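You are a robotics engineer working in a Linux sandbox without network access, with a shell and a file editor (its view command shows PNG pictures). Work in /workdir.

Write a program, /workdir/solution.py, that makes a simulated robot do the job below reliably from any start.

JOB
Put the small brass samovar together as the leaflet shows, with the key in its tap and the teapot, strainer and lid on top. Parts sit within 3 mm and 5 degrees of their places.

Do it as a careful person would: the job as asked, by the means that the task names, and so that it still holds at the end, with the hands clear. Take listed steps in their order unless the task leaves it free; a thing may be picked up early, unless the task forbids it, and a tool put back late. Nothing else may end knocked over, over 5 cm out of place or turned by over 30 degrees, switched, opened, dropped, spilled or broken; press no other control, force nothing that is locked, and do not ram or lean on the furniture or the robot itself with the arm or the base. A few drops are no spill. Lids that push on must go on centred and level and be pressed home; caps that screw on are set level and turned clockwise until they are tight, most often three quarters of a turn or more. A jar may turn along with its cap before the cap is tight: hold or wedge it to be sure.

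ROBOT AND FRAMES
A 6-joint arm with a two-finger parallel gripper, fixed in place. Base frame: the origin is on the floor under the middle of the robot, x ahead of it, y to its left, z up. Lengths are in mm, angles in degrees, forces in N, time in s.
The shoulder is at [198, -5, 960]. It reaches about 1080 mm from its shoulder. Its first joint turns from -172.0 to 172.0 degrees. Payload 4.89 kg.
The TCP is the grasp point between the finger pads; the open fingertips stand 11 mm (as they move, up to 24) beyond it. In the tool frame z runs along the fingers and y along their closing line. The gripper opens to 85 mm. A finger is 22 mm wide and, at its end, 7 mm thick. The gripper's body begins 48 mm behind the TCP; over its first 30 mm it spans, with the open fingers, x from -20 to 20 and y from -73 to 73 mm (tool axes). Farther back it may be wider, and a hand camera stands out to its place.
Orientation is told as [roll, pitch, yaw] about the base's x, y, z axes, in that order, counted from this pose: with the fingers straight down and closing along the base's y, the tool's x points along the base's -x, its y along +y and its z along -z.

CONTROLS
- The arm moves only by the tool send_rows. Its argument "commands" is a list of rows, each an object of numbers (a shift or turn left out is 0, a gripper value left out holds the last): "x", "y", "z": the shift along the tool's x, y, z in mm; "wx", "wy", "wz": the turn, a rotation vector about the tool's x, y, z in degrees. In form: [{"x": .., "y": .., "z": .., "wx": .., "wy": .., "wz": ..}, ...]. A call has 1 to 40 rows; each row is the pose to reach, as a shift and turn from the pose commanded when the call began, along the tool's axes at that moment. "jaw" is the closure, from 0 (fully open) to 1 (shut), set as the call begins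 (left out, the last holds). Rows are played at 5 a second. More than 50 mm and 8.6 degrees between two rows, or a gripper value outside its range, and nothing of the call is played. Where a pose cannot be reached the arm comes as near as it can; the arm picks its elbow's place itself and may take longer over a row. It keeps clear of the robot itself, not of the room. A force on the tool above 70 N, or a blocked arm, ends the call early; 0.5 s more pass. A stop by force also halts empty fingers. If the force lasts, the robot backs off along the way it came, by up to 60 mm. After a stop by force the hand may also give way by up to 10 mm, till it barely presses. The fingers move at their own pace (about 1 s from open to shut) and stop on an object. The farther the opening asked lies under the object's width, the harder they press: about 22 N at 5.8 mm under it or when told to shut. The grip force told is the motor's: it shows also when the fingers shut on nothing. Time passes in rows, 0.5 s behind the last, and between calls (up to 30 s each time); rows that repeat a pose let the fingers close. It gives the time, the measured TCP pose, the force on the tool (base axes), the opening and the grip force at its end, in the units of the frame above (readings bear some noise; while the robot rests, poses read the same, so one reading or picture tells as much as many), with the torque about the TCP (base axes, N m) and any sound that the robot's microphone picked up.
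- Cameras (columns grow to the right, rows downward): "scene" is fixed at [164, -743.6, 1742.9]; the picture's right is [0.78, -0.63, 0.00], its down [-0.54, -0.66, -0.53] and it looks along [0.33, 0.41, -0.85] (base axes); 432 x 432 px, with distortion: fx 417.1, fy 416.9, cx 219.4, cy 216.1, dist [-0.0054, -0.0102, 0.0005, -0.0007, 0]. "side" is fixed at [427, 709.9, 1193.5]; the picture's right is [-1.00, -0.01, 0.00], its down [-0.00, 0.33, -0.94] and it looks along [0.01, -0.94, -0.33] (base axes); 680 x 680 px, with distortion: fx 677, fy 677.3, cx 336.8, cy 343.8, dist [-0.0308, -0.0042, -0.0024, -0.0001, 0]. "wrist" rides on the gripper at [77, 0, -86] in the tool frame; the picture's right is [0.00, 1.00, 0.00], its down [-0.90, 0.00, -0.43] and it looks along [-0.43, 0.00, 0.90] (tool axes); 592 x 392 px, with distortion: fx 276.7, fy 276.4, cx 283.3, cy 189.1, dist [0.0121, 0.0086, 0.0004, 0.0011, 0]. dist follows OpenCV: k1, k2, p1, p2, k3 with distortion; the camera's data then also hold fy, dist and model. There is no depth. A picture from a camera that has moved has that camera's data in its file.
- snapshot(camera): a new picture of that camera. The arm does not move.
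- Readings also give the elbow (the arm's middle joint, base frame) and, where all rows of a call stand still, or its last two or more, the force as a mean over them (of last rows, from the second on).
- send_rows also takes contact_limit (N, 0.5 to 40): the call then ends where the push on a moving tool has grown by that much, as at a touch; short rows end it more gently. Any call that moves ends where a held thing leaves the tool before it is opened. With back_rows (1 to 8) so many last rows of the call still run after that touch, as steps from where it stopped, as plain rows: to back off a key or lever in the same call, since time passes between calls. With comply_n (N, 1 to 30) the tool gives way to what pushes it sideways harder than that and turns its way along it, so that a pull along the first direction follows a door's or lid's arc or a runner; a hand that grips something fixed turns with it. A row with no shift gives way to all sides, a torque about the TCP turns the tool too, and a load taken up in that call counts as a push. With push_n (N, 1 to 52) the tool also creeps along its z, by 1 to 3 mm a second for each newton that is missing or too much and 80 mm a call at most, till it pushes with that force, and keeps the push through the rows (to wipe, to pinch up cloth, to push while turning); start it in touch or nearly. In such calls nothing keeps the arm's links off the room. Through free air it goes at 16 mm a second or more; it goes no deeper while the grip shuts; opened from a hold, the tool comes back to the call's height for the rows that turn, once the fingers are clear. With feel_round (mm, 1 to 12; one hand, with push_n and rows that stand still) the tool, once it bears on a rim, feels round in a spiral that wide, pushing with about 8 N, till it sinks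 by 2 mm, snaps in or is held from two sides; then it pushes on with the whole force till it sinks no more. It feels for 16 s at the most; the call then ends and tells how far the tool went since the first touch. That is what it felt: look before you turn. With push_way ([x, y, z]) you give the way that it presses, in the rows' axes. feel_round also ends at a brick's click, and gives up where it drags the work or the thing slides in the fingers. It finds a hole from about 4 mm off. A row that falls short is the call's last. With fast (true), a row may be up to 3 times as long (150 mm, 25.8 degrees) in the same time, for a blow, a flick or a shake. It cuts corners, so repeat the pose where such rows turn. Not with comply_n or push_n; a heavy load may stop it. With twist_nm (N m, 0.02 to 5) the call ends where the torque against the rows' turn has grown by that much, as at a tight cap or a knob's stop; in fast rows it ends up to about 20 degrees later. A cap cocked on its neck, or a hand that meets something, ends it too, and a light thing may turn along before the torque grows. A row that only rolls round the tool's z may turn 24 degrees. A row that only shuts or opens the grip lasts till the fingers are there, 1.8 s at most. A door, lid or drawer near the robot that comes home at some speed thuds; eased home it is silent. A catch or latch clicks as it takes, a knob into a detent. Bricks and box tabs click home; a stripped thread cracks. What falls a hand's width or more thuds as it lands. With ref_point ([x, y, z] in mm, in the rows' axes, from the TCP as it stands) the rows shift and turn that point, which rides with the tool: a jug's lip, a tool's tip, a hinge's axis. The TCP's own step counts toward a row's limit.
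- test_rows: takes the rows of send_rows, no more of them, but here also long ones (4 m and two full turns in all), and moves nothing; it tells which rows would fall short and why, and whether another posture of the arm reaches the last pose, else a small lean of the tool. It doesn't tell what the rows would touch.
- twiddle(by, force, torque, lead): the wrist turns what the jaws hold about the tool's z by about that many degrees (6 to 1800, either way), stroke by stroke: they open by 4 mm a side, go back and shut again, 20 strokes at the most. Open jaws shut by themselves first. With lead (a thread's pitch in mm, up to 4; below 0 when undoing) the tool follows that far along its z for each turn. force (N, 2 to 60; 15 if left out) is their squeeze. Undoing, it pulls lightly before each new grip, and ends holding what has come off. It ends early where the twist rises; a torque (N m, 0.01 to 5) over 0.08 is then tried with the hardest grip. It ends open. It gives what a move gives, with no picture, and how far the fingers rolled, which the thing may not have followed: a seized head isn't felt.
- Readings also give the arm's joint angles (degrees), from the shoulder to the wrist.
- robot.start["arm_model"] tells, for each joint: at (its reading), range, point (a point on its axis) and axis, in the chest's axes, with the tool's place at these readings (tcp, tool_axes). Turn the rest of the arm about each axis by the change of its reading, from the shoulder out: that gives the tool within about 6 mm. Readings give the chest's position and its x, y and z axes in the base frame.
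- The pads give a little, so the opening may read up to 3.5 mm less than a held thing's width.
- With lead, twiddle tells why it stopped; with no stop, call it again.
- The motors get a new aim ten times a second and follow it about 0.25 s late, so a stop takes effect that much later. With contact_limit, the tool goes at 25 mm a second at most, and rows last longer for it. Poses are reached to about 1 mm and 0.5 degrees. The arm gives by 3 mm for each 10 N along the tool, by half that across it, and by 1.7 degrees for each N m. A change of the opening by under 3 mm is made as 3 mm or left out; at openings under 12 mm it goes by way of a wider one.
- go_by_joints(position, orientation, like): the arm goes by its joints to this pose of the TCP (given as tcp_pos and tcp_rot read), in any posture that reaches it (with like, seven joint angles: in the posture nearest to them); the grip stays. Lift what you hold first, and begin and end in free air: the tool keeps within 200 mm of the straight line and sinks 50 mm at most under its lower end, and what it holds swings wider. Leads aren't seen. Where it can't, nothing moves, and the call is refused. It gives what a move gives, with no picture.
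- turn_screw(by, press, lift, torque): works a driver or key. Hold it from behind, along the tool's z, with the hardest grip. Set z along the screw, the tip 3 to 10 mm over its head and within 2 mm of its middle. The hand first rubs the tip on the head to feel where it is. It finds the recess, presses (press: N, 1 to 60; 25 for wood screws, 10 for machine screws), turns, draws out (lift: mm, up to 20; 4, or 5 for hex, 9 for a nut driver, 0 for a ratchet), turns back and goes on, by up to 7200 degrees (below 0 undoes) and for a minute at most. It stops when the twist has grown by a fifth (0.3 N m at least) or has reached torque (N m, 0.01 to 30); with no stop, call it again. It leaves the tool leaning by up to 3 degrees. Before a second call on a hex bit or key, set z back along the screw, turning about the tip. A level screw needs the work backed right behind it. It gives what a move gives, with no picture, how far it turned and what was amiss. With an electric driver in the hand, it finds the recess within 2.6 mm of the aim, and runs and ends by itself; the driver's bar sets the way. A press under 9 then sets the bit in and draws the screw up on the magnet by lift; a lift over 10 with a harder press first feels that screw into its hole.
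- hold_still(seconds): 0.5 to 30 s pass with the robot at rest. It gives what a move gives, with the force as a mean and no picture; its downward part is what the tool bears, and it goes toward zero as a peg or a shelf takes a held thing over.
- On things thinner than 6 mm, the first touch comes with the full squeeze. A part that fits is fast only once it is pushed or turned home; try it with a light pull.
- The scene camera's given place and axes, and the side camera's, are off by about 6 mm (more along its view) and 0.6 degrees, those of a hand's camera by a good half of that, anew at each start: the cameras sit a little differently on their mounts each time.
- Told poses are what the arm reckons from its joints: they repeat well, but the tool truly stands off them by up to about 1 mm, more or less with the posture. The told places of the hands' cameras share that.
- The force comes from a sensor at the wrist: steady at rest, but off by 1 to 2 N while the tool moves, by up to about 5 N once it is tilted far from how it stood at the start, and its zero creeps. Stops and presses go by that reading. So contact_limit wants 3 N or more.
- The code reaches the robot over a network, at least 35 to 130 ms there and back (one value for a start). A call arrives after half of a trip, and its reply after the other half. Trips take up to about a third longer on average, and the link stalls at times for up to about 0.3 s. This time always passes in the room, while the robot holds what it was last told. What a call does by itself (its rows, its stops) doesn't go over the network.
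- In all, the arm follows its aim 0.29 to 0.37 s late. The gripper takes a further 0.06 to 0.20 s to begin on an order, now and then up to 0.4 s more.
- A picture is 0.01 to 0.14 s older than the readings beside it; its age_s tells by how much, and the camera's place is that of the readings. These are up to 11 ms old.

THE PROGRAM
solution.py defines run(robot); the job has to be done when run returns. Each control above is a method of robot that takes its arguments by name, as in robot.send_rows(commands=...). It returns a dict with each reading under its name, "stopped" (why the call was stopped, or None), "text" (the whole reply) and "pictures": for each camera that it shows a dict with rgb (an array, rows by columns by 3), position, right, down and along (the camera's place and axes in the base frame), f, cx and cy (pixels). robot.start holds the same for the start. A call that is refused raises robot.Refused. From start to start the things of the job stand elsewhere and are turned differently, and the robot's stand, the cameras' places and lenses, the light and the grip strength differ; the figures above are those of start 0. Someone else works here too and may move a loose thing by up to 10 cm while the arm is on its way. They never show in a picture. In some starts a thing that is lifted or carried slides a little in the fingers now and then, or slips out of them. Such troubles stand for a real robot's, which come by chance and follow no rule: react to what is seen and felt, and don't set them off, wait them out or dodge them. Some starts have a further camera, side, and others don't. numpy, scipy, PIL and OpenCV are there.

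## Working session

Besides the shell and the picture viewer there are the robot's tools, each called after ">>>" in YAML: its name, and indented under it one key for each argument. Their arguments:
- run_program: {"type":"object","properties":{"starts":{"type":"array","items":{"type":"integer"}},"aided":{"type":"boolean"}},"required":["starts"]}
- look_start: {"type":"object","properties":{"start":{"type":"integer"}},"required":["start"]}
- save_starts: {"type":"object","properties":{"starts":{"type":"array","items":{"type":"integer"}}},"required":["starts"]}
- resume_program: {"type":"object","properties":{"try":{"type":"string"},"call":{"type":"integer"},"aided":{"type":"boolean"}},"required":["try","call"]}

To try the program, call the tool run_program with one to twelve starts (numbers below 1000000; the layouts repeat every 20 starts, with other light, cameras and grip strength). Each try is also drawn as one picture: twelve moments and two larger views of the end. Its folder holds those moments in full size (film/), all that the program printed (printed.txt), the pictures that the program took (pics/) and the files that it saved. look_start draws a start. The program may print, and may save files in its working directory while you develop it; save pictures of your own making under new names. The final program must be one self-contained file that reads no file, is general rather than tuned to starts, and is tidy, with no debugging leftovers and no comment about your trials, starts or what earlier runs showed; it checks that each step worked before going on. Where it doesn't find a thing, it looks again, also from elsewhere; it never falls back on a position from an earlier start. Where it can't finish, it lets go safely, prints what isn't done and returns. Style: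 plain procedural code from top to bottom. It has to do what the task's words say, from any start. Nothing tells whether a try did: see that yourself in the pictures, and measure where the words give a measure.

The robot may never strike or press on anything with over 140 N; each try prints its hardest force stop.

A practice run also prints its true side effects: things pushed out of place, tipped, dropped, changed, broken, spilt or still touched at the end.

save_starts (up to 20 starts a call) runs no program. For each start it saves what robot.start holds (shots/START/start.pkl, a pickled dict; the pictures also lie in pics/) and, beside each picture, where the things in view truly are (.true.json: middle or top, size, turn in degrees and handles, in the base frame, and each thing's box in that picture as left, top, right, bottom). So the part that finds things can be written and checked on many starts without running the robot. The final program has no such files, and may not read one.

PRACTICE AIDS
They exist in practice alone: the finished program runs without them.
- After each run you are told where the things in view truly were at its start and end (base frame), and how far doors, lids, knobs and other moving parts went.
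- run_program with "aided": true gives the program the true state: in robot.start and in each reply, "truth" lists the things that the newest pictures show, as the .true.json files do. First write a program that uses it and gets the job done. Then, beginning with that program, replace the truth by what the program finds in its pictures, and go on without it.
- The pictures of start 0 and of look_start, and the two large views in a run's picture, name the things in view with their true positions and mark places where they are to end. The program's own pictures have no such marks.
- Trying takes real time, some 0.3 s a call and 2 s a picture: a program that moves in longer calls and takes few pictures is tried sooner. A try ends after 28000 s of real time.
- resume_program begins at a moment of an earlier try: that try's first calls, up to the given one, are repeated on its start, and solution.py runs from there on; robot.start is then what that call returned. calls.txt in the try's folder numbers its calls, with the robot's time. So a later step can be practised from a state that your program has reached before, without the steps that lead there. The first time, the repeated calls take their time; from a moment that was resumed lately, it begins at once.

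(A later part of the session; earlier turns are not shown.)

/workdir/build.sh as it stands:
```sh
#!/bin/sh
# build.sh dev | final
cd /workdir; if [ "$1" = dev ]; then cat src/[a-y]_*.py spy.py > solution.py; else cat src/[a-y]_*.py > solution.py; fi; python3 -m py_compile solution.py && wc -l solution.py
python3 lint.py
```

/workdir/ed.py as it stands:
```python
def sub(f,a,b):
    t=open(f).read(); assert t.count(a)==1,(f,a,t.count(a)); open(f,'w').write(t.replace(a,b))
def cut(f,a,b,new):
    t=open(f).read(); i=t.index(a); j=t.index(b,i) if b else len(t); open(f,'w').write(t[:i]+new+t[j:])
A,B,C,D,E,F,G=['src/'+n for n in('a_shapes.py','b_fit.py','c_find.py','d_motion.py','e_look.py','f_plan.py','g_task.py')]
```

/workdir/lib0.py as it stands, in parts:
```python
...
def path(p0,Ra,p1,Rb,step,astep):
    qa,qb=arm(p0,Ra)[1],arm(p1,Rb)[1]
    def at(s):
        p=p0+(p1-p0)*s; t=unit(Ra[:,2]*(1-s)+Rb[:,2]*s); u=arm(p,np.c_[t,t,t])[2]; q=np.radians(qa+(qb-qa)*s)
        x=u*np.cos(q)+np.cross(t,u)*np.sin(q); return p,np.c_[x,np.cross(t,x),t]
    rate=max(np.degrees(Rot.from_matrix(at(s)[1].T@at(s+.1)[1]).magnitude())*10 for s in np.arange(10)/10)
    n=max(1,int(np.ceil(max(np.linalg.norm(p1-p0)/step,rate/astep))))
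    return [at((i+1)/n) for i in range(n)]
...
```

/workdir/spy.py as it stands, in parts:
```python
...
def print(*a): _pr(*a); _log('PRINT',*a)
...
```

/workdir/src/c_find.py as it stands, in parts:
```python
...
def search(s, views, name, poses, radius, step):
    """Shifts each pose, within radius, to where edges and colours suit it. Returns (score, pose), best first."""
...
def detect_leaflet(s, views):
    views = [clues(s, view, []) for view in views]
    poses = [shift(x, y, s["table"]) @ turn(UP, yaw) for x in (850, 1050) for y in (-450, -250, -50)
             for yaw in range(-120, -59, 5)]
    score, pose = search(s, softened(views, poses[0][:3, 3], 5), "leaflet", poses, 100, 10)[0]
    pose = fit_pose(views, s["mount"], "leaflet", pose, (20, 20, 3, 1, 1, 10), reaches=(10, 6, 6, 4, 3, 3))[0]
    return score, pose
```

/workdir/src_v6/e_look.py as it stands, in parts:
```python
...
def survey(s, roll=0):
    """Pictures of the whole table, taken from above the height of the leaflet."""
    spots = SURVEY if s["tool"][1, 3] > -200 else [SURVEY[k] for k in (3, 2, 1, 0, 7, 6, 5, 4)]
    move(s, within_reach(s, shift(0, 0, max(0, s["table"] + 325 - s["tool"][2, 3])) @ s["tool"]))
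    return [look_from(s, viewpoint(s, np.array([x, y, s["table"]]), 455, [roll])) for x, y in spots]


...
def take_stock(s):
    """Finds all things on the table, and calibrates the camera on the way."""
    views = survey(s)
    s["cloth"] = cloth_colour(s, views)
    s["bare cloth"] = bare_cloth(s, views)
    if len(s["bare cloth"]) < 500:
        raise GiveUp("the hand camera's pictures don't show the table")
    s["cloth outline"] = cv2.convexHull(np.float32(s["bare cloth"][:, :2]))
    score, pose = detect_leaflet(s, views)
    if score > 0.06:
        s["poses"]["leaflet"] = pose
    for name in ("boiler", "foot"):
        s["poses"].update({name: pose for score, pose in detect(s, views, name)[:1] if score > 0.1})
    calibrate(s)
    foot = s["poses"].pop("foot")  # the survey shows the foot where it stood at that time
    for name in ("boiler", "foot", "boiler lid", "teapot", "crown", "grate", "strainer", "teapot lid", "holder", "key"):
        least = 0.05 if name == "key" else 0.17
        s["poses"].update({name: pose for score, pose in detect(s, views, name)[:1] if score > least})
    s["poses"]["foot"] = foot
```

```bash
cd /workdir && export OMP_NUM_THREADS=1 OPENBLAS_NUM_THREADS=1 && python3 - <<'EOF'
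import sys; sys.path.insert(0,'/workdir')
from ed import *
sub(E,'''    score, pose = detect_leaflet(s, views)
    if score > 0.06:
        s["poses"]["leaflet"] = pose
''','''    score, pose = detect_leaflet(s, views)
    if score < 0.07:
        score, pose = detect_leaflet(s, views + survey(s, 60))
    if score > 0.025:
        s["poses"]["leaflet"] = pose
''')
EOF
grep start205 /tmp/quick1.txt; (timeout 3000 python3 t32.py /tmp/full1.txt; echo done >> /tmp/full1.txt) ; tail -1 /tmp/full1.txt
```

```text
032_start205  rgb [151 173 147] cells 5096 leaflet 0.26/7
Still running in the background as job /tmp/bash_jobs.1000/7e360099518b (pid 10830).
```

```bash
cd /workdir && for i in $(seq 56); do tail -1 /tmp/full1.txt | grep -q '^done' && break; sleep 10; done; wc -l /tmp/full1.txt; python3 - <<'EOF'
import re,numpy as np
R={}
for l in open('/tmp/full1.txt'):
    for m in re.finditer(r'(boiler|foot|boiler_lid|teapot|crown|grate|strainer|teapot_lid|holder|key) ([\d.]+)(!\d+)?',l): R.setdefault(m[1],[]).append((float(m[2]),l.split()[0],m[3] or ''))
for k,v in R.items(): print(k,'median',np.median([x[0] for x in v]),'lowest',sorted(v)[:4],'WRONG',[x for x in v if x[2]])
EOF
```

```text
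81 /tmp/full1.txt
boiler median 0.42 lowest [(0.27, '032_start202', ''), (0.29, '011_start59', ''), (0.29, '025_start164', ''), (0.32, '032_start204', '')] WRONG []
foot median 0.57 lowest [(0.45, '032_start202', ''), (0.46, '011_start59', ''), (0.49, '010_start41', ''), (0.5, '010_start48', '')] WRONG []
boiler_lid median 0.59 lowest [(0.45, '025_start164', ''), (0.47, '014_start66', ''), (0.48, '032_start200', ''), (0.48, '032_start202', '')] WRONG []
teapot median 0.46 lowest [(0.31, '032_start202', ''), (0.34, '027_start186', ''), (0.35, '025_start166', ''), (0.37, '014_start66', '')] WRONG []
crown median 0.49 lowest [(0.38, '011_start59', ''), (0.4, '010_start41', ''), (0.4, '011_start50', ''), (0.4, '016_start4', '')] WRONG []
grate median 0.35 lowest [(0.21, '010_start47', ''), (0.25, '031_start187', ''), (0.26, '011_start50', ''), (0.27, '011_start56', '')] WRONG []
strainer median 0.5 lowest [(0.26, '010_start49', ''), (0.27, '011_start59', ''), (0.27, '025_start169', ''), (0.31, '014_start69', '')] WRONG []
teapot_lid median 0.57 lowest [(0.36, '010_start45', ''), (0.4, '011_start59', ''), (0.41, '011_start57', ''), (0.43, '025_start164', '')] WRONG []
holder median 0.39 lowest [(0.05, '011_start59', ''), (0.05, '025_start162', ''), (0.05, '026_start179', ''), (0.06, '023_start39', '')] WRONG []
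key median 0.14 lowest [(0.06, '032_start201', ''), (0.07, '018_start1', ''), (0.07, '027_start181', ''), (0.08, '011_start50', '')] WRONG []
```

```bash
cd /workdir && for i in $(seq 30); do tail -1 /tmp/full1.txt | grep -q '^done' && break; sleep 10; done; tail -6 /tmp/full1.txt | cut -c1-260; ./build.sh dev
```

```text
032_start205  rgb [151 173 147] cells 5096 leaflet 0.26/7 boiler 0.47 foot 0.52 boiler_lid 0.60 teapot 0.48 crown 0.49 grate 0.38 strainer 0.40 teapot_lid 0.48 holder 0.20 key 0.11
032_start206  rgb [125 159 136] cells 7047 leaflet 0.28/5 boiler 0.43 foot 0.55 boiler_lid 0.60 teapot 0.38 crown 0.51 grate 0.30 strainer 0.54 teapot_lid 0.60 holder 0.49 key 0.08
032_start207  rgb [126 161 144] cells 6401 leaflet 0.27/8 boiler 0.40 foot 0.58 boiler_lid 0.60 teapot 0.49 crown 0.53 grate 0.35 strainer 0.62 teapot_lid 0.59 holder 0.43 key 0.13
032_start208  rgb [128 154 135] cells 5952 leaflet 0.26/2 boiler 0.41 foot 0.55 boiler_lid 0.58 teapot 0.48 crown 0.50 grate 0.34 strainer 0.39 teapot_lid 0.53 holder 0.40 key 0.14
032_start209  rgb [134 160 140] cells 4882 leaflet 0.13/5 boiler 0.43 foot 0.58 boiler_lid 0.56 teapot 0.32 crown 0.49 grate 0.33 strainer 0.20 teapot_lid 0.40 holder 0.27 key 0.15
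done
1819 solution.py
dups [] unused []
unused local let_go {None}
long []
```

>>> run_program:
  starts: [205,147,149,126,13,113,120,102]
  aided: true

```text
start 205: the program ran to its end; ended at 547 s after 278 calls; force stops 0; side effects: none; picture: runs/033_start205/film.png
truly, at the start (base frame, mm): samovar foot middle [688.0, -191.0, 763.0], turned -13.0 degrees; fire grate middle [542.0, -385.0, 766.0], turned -46.0 degrees; samovar boiler middle [730.0, 214.0, 819.0], turned 127.0 degrees; tap key middle [531.0, 25.0, 774.0], turned 114.0 degrees; boiler lid middle [710.0, -440.0, 768.0], turned -90.0 degrees; teapot crown middle [514.0, 208.0, 763.0], turned -55.0 degrees; small rose teapot middle [578.0, -609.0, 781.0], turned -102.0 degrees; tea strainer middle [678.0, -622.0, 767.0], turned 76.0 degrees; small rose teapot lid middle [761.0, -645.0, 760.0], turned 94.0 degrees; blue felt board middle [661.0, 86.0, 755.0], turned -81.0 degrees
truly, at the end (base frame, mm): samovar foot middle [688.0, -191.0, 763.0], turned -13.0 degrees; fire grate middle [688.0, -191.0, 793.0], turned -22.0 degrees; samovar boiler middle [664.0, -181.0, 872.0], turned -110.0 degrees; tap key middle [614.0, -164.0, 852.0], turned 70.0 degrees; boiler lid middle [688.0, -191.0, 919.0], turned -111.0 degrees; teapot crown middle [688.0, -191.0, 945.0], turned 126.0 degrees; small rose teapot middle [689.0, -189.0, 986.0], turned -110.0 degrees; tea strainer middle [688.0, -191.0, 1002.0], turned 106.0 degrees; small rose teapot lid middle [688.0, -191.0, 1029.0], turned 131.0 degrees; samovar leaflet middle [949.0, -250.0, 873.0], turned -89.0 degrees
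The samovar is put together.

start 147: the program ran to its end; ended at 554 s after 279 calls; force stops 0; side effects: none; picture: runs/033_start147/film.png
truly, at the start (base frame, mm): samovar foot middle [622.0, -228.0, 763.0], turned -59.0 degrees; fire grate middle [433.0, -406.0, 763.0], turned 165.0 degrees; samovar boiler middle [595.0, 54.0, 819.0], turned -79.0 degrees; tap key middle [457.0, -38.0, 774.0], turned -168.0 degrees; boiler lid middle [616.0, -412.0, 767.0], turned 126.0 degrees; teapot crown middle [416.0, 34.0, 764.0], turned -152.0 degrees; small rose teapot middle [434.0, -664.0, 781.0], turned -92.0 degrees; tea strainer middle [533.0, -599.0, 767.0], turned 34.0 degrees; small rose teapot lid middle [633.0, -669.0, 765.0], turned 88.0 degrees
truly, at the end (base frame, mm): samovar foot middle [622.0, -228.0, 763.0], turned -59.0 degrees; fire grate middle [622.0, -228.0, 793.0], turned -145.0 degrees; samovar boiler middle [598.0, -219.0, 872.0], turned -111.0 degrees; tap key middle [549.0, -200.0, 852.0], turned -111.0 degrees; boiler lid middle [622.0, -229.0, 919.0], turned 69.0 degrees; teapot crown middle [623.0, -229.0, 945.0], turned 121.0 degrees; small rose teapot middle [624.0, -227.0, 986.0], turned -110.0 degrees; tea strainer middle [622.0, -229.0, 1002.0], turned 66.0 degrees; small rose teapot lid middle [622.0, -228.0, 1029.0], turned 117.0 degrees; samovar leaflet middle [878.0, -206.0, 873.0], turned -82.0 degrees
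The samovar is put together.

start 149: the program ran to its end; ended at 540 s after 274 calls; force stops 0; side effects: none; picture: runs/033_start149/film.png
truly, at the start (base frame, mm): samovar foot middle [740.0, -197.0, 763.0], turned 20.0 degrees; fire grate middle [604.0, -317.0, 763.0], turned 103.0 degrees; samovar boiler middle [743.0, 176.0, 819.0], turned -114.0 degrees; tap key middle [641.0, 246.0, 774.0], turned 130.0 degrees; boiler lid middle [746.0, -357.0, 768.0], turned 19.0 degrees; teapot crown middle [647.0, 39.0, 765.0], turned -78.0 degrees; small rose teapot middle [634.0, -588.0, 781.0], turned 18.0 degrees; tea strainer middle [751.0, -593.0, 763.0], turned -172.0 degrees; small rose teapot lid middle [802.0, -495.0, 765.0], turned 23.0 degrees; blue felt board middle [706.0, 165.0, 755.0], turned -114.0 degrees
truly, at the end (base frame, mm): samovar foot middle [740.0, -197.0, 763.0], turned 20.0 degrees; fire grate middle [740.0, -196.0, 793.0], turned 173.0 degrees; samovar boiler middle [720.0, -180.0, 872.0], turned -129.0 degrees; tap key middle [678.0, -146.0, 852.0], turned 50.0 degrees; boiler lid middle [740.0, -196.0, 919.0], turned 51.0 degrees; teapot crown middle [740.0, -197.0, 945.0], turned -128.0 degrees; small rose teapot middle [742.0, -194.0, 986.0], turned -129.0 degrees; tea strainer middle [740.0, -196.0, 1002.0], turned -140.0 degrees; small rose teapot lid middle [739.0, -196.0, 1029.0], turned 39.0 degrees; samovar leaflet middle [1038.0, -232.0, 873.0], turned -79.0 degrees
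The samovar is put together.

start 126: the program ran to its end; ended at 538 s after 286 calls; force stops 0; side effects: none; picture: runs/033_start126/film.png
truly, at the start (base frame, mm): samovar foot middle [464.0, -190.0, 763.0], turned -162.0 degrees; fire grate middle [350.0, -380.0, 764.0], turned 53.0 degrees; samovar boiler middle [588.0, 25.0, 819.0], turned 106.0 degrees; tap key middle [435.0, 125.0, 774.0], turned 15.0 degrees; boiler lid middle [497.0, -368.0, 768.0], turned -140.0 degrees; teapot crown middle [373.0, 208.0, 764.0], turned -11.0 degrees; small rose teapot middle [405.0, -634.0, 777.0], turned 75.0 degrees; tea strainer middle [508.0, -578.0, 767.0], turned -92.0 degrees; small rose teapot lid middle [579.0, -624.0, 765.0], turned -109.0 degrees; grey felt board middle [496.0, -492.0, 744.0], turned -92.0 degrees
truly, at the end (base frame, mm): samovar foot middle [464.0, -190.0, 763.0], turned -162.0 degrees; fire grate middle [465.0, -191.0, 793.0], turned 13.0 degrees; samovar boiler middle [442.0, -177.0, 872.0], turned -120.0 degrees; tap key middle [396.0, -150.0, 852.0], turned 60.0 degrees; boiler lid middle [465.0, -191.0, 919.0], turned -120.0 degrees; teapot crown middle [464.0, -191.0, 945.0], turned -77.0 degrees; small rose teapot middle [465.0, -189.0, 986.0], turned -120.0 degrees; tea strainer middle [464.0, -190.0, 1002.0], turned -71.0 degrees; small rose teapot lid middle [463.0, -190.0, 1029.0], turned -87.0 degrees
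The samovar is put together.

start 13: the program ran to its end; ended at 543 s after 279 calls; force stops 0; side effects: none; picture: runs/033_start13/film.png
truly, at the start (base frame, mm): samovar foot middle [698.0, -203.0, 763.0], turned 176.0 degrees; fire grate middle [598.0, -347.0, 766.0], turned 74.0 degrees; samovar boiler middle [773.0, 59.0, 819.0], turned 18.0 degrees; tap key middle [650.0, 214.0, 774.0], turned -5.0 degrees; boiler lid middle [764.0, -371.0, 768.0], turned -119.0 degrees; teapot crown middle [571.0, 240.0, 765.0], turned 73.0 degrees; small rose teapot middle [584.0, -530.0, 781.0], turned 74.0 degrees; tea strainer middle [686.0, -568.0, 767.0], turned -30.0 degrees; small rose teapot lid middle [806.0, -565.0, 765.0], turned 36.0 degrees; grey felt board middle [697.0, -441.0, 744.0], turned -92.0 degrees
truly, at the end (base frame, mm): samovar foot middle [698.0, -203.0, 763.0], turned 176.0 degrees; fire grate middle [698.0, -203.0, 793.0], turned 99.0 degrees; samovar boiler middle [674.0, -194.0, 872.0], turned -110.0 degrees; tap key middle [624.0, -176.0, 852.0], turned -109.0 degrees; boiler lid middle [698.0, -203.0, 919.0], turned -110.0 degrees; teapot crown middle [698.0, -202.0, 945.0], turned 3.0 degrees; small rose teapot middle [699.0, -200.0, 986.0], turned -110.0 degrees; tea strainer middle [698.0, -203.0, 1002.0], turned -16.0 degrees; small rose teapot lid middle [698.0, -203.0, 1029.0], turned 49.0 degrees
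The samovar is put together.

start 113: the program ran to its end; ended at 557 s after 289 calls; force stops 0; side effects: none; picture: runs/033_start113/film.png
truly, at the start (base frame, mm): samovar foot middle [698.0, -202.0, 763.0], turned 176.0 degrees; fire grate middle [598.0, -347.0, 766.0], turned 74.0 degrees; samovar boiler middle [773.0, 59.0, 819.0], turned 18.0 degrees; tap key middle [650.0, 214.0, 774.0], turned -5.0 degrees; boiler lid middle [764.0, -370.0, 768.0], turned -119.0 degrees; teapot crown middle [571.0, 240.0, 765.0], turned 73.0 degrees; small rose teapot middle [584.0, -530.0, 781.0], turned 74.0 degrees; tea strainer middle [687.0, -568.0, 767.0], turned -30.0 degrees; small rose teapot lid middle [806.0, -565.0, 765.0], turned 36.0 degrees
truly, at the end (base frame, mm): samovar foot middle [698.0, -202.0, 763.0], turned 176.0 degrees; fire grate middle [697.0, -202.0, 793.0], turned 100.0 degrees; samovar boiler middle [673.0, -194.0, 872.0], turned -110.0 degrees; tap key middle [623.0, -176.0, 852.0], turned 71.0 degrees; boiler lid middle [698.0, -202.0, 919.0], turned -110.0 degrees; teapot crown middle [698.0, -202.0, 945.0], turned 4.0 degrees; small rose teapot middle [698.0, -200.0, 986.0], turned -110.0 degrees; tea strainer middle [699.0, -203.0, 1002.0], turned -15.0 degrees; small rose teapot lid middle [698.0, -203.0, 1029.0], turned 50.0 degrees
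The samovar is put together.

start 120: the program ran to its end; ended at 553 s after 293 calls; force stops 0; side effects: none; picture: runs/033_start120/film.png
truly, at the start (base frame, mm): samovar foot middle [617.0, -257.0, 763.0], turned 7.0 degrees; fire grate middle [408.0, -433.0, 763.0], turned 145.0 degrees; samovar boiler middle [444.0, 132.0, 819.0], turned -72.0 degrees; tap key middle [444.0, -68.0, 774.0], turned 157.0 degrees; boiler lid middle [550.0, -427.0, 768.0], turned -80.0 degrees; teapot crown middle [572.0, -100.0, 767.0], turned 168.0 degrees; small rose teapot middle [468.0, -654.0, 781.0], turned 97.0 degrees; tea strainer middle [556.0, -641.0, 767.0], turned -91.0 degrees; small rose teapot lid middle [646.0, -700.0, 761.0], turned -42.0 degrees; blue felt board middle [534.0, 16.0, 755.0], turned -98.0 degrees; samovar leaflet middle [841.0, -264.0, 873.0], turned -98.0 degrees
truly, at the end (base frame, mm): samovar foot middle [617.0, -257.0, 763.0], turned 7.0 degrees; fire grate middle [617.0, -257.0, 793.0], turned 151.0 degrees; samovar boiler middle [593.0, -249.0, 872.0], turned -110.0 degrees; tap key middle [543.0, -230.0, 852.0], turned 70.0 degrees; boiler lid middle [617.0, -258.0, 919.0], turned -111.0 degrees; teapot crown middle [617.0, -258.0, 945.0], turned 122.0 degrees; small rose teapot middle [619.0, -256.0, 986.0], turned -110.0 degrees; tea strainer middle [617.0, -257.0, 1002.0], turned -62.0 degrees; small rose teapot lid middle [617.0, -256.0, 1029.0], turned -20.0 degrees; samovar leaflet middle [841.0, -264.0, 873.0], turned -98.0 degrees
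Trying again: the teapot is no longer where it was.
The samovar is put together.

start 102: the program ran to its end; ended at 516 s after 274 calls; force stops 0; side effects: none; picture: runs/033_start102/film.png
truly, at the start (base frame, mm): samovar foot middle [651.0, -240.0, 763.0], turned -168.0 degrees; fire grate middle [508.0, -458.0, 766.0], turned 175.0 degrees; samovar boiler middle [627.0, -10.0, 819.0], turned 142.0 degrees; tap key middle [463.0, 56.0, 774.0], turned -107.0 degrees; boiler lid middle [610.0, -440.0, 768.0], turned -90.0 degrees; teapot crown middle [451.0, 166.0, 767.0], turned 42.0 degrees; small rose teapot middle [440.0, -604.0, 781.0], turned 169.0 degrees; tea strainer middle [560.0, -652.0, 758.0], turned -126.0 degrees; small rose teapot lid middle [650.0, -618.0, 765.0], turned 105.0 degrees; grey felt board middle [550.0, -500.0, 744.0], turned -90.0 degrees
truly, at the end (base frame, mm): samovar foot middle [651.0, -240.0, 763.0], turned -168.0 degrees; fire grate middle [651.0, -239.0, 793.0], turned 151.0 degrees; samovar boiler middle [627.0, -230.0, 872.0], turned -110.0 degrees; tap key middle [577.0, -211.0, 852.0], turned -110.0 degrees; boiler lid middle [651.0, -240.0, 919.0], turned -110.0 degrees; teapot crown middle [651.0, -240.0, 945.0], turned -27.0 degrees; small rose teapot middle [652.0, -238.0, 986.0], turned -110.0 degrees; tea strainer middle [652.0, -240.0, 1002.0], turned -97.0 degrees; small rose teapot lid middle [652.0, -239.0, 1029.0], turned 135.0 degrees; samovar leaflet middle [873.0, -154.0, 873.0], turned -86.0 degrees
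The samovar is put together.
```

```bash
cd /workdir && python3 - <<'EOF'
import glob,re,numpy as np
R={}
for d in glob.glob('runs/033_start*')+glob.glob('runs/02[56]_start*'):
    part=''
    for l in open(d+'/log.txt'):
        w=l.split()
        if ' round ' in l: part=l.split(' round ')[1].strip()
        m=re.search(r'(locate|check_in_hand|remeasure) .*?\[([\d. na]*)\]',l)
        if m:
            v=[float(x) for x in m[2].split()]; k=m[1]+(' seat' if 'seat [' in l else '')
            if m[1]=='remeasure':
                if len(v)>1: continue
            R.setdefault((k,part),[]).append((round(float(np.nanmin(v)),2),d.split('start')[1]))
for k,v in sorted(R.items()): print(k,len(v),np.median([x[0] for x in v]),sorted(v)[:4])
EOF
python3 sumry.py 033 | cut -c1-170 | head -40
```

```text
('check_in_hand', 'boiler') 84 0.525 [(0.45, '171'), (0.46, '178'), (0.47, '162'), (0.47, '172')]
('check_in_hand', 'boiler lid') 97 0.65 [(0.56, '165'), (0.58, '102'), (0.58, '171'), (0.59, '13')]
('check_in_hand', 'crown') 86 0.61 [(0.44, '161'), (0.44, '165'), (0.46, '161'), (0.46, '178')]
('check_in_hand', 'grate') 88 0.68 [(0.52, '161'), (0.52, '161'), (0.52, '165'), (0.53, '162')]
('check_in_hand', 'key') 92 0.61 [(0.27, '178'), (0.4, '178'), (0.43, '178'), (0.44, '178')]
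('check_in_hand', 'strainer') 87 0.7 [(0.54, '164'), (0.57, '165'), (0.58, '161'), (0.63, '174')]
('check_in_hand', 'teapot') 104 0.65 [(0.41, '165'), (0.51, '162'), (0.54, '161'), (0.54, '162')]
('check_in_hand', 'teapot lid') 84 0.83 [(0.5, '205'), (0.54, '165'), (0.57, '170'), (0.58, '165')]
('locate', 'boiler') 28 0.64 [(0.6, '161'), (0.61, '163'), (0.61, '165'), (0.62, '164')]
('locate', 'boiler lid') 32 0.73 [(0.61, '161'), (0.67, '165'), (0.68, '120'), (0.68, '164')]
('locate', 'crown') 30 0.705 [(0.56, '164'), (0.61, '179'), (0.63, '161'), (0.63, '170')]
('locate', 'grate') 30 0.69 [(0.54, '161'), (0.55, '165'), (0.63, '147'), (0.63, '165')]
('locate', 'key') 30 0.535 [(0.4, '161'), (0.42, '165'), (0.43, '102'), (0.43, '178')]
('locate', 'strainer') 31 0.82 [(0.5, '164'), (0.65, '178'), (0.67, '170'), (0.68, '169')]
('locate', 'teapot') 31 0.73 [(0.59, '149'), (0.65, '162'), (0.65, '165'), (0.65, '165')]
('locate', 'teapot lid') 30 0.87 [(0.73, '164'), (0.78, '165'), (0.8, '160'), (0.82, '169')]
('locate seat', 'boiler') 28 0.665 [(0.6, '165'), (0.62, '178'), (0.62, '205'), (0.64, '13')]
('locate seat', 'boiler lid') 28 0.66 [(0.54, '165'), (0.59, '120'), (0.59, '162'), (0.6, '170')]
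('locate seat', 'crown') 28 0.705 [(0.62, '120'), (0.64, '161'), (0.64, '162'), (0.64, '165')]
('locate seat', 'grate') 28 0.685 [(0.59, '162'), (0.59, '165'), (0.6, '161'), (0.61, '178')]
('locate seat', 'key') 32 0.51 [(0.39, '161'), (0.41, '165'), (0.42, '162'), (0.42, '178')]
('locate seat', 'strainer') 28 0.73 [(0.6, '165'), (0.6, '205'), (0.62, '149'), (0.63, '102')]
('locate seat', 'teapot') 28 0.705 [(0.52, '205'), (0.59, '161'), (0.63, '126'), (0.64, '149')]
('locate seat', 'teapot lid') 28 0.66 [(0.51, '149'), (0.55, '205'), (0.56, '161'), (0.56, '172')]
('remeasure', 'boiler') 28 0.625 [(0.49, '205'), (0.52, '162'), (0.52, '178'), (0.55, '161')]
('remeasure', 'boiler lid') 32 0.425 [(0.24, '177'), (0.25, '175'), (0.27, '174'), (0.29, '160')]
('remeasure', 'crown') 28 0.68 [(0.58, '161'), (0.59, '147'), (0.61, '167'), (0.63, '171')]
('remeasure', 'grate') 29 0.77 [(0.68, '161'), (0.69, '178'), (0.72, '177'), (0.73, '165')]
('remeasure', 'key') 30 0.53 [(0.33, '177'), (0.34, '178'), (0.43, '170'), (0.43, '179')]
('remeasure', 'strainer') 28 0.71 [(0.56, '161'), (0.63, '149'), (0.63, '165'), (0.65, '164')]
('remeasure', 'teapot') 34 0.69 [(0.54, '161'), (0.55, '162'), (0.62, '120'), (0.63, '163')]
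('remeasure', 'teapot lid') 28 0.74 [(0.64, '164'), (0.66, '149'), (0.66, '165'), (0.66, '205')]
== runs/033_start13 The samovar is put together.
== runs/033_start102 The samovar is put together.
== runs/033_start113 The samovar is put together.
   key | [96 p30 202s] locate key [0.56 0.5 ] err[-0.1 -0.6 -0.2] tilt 3.2/0 dyaw 2.9
   key | [106 p32 222s] check_in_hand w 30.0 [0.66] change [ 0. 0.1 0.8 -0.1 -2.9 2.5] err[ 0.6 -0.6 -1.1] tilt 0.5/0 dyaw 0.7
   crown | [177 p53 357s] check_in_hand w 56.8 [0.65] change [ 0.3 -0.1 2.4 0. -0.1 -0. ] err[-1.1 -0.5 -0.4] tilt 0.3/0 dyaw 0.0
   teapot | [209 p61 416s] check_in_hand w 76.0 [0.63] change [-0.2 0. 3.8 -0. -0.1 0.1] err[-0.3 -0.7 -0.1] tilt 0.1/1 dyaw 0.2
   strainer | [240 p69 476s] check_in_hand w 47.2 [0.67] change [ 0. 0.1 -2. -0.2 -0.1 -0. ] err[-1.2 -1.1 -0.6] tilt 0.5/2 dyaw 0.0
== runs/033_start120 The samovar is put together.
   key | [95 p30 197s] plan_move lean 5 pick 5 direct True cost 82 w 30 depth 8.0 open 44
   key | [106 p33 224s] check_in_hand w 30.1 [0.53] change [ 0.1 0.1 4.1 0.6 -0.3 -0.1] err[ 0.1 0.1 -0.8] tilt 0.9/2 dyaw -0.2
   crown | [168 p49 332s] check_in_hand w 57.6 [0.61] change [-0.3 -0.1 5.6 -0.1 -0.1 -0. ] err[0.1 0.6 0.2] tilt 0.1/0 dyaw -0.0
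   teapot | [189 p55 368s] PRINT Trying again: the teapot is no longer where it was.
   teapot lid | [265 p77 506s] plan_move lean 25 pick 7 direct True cost 48 w 14 depth 6.5 open 28
== runs/033_start126 The samovar is put together.
== runs/033_start147 The samovar is put together.
== runs/033_start149 The samovar is put together.
    | [28 p12 56s] take_stock table 739.5 mount [ 0.2 3.3 -5.2 -0.5 0.1 0.1] missing ['holder']
   teapot lid | [273 p76 535s] remeasure ok strainer [0.47 0.28] n [49, 54]
== runs/033_start205 The samovar is put together.
   boiler | [79 p26 180s] lower short 2.5 force [0.5 0.9 1.7]
   strainer | [246 p70 489s] locate strainer [0.6 0.7] seat [1. 0.2 2.5 0. ] err[-0.9 -0.3 0.6] tilt 2.5/0 dyaw 0.0
   teapot lid | [250 p72 498s] plan_move lean 25 pick 12 direct True cost 54 w 14 depth 6.5 open 28
```

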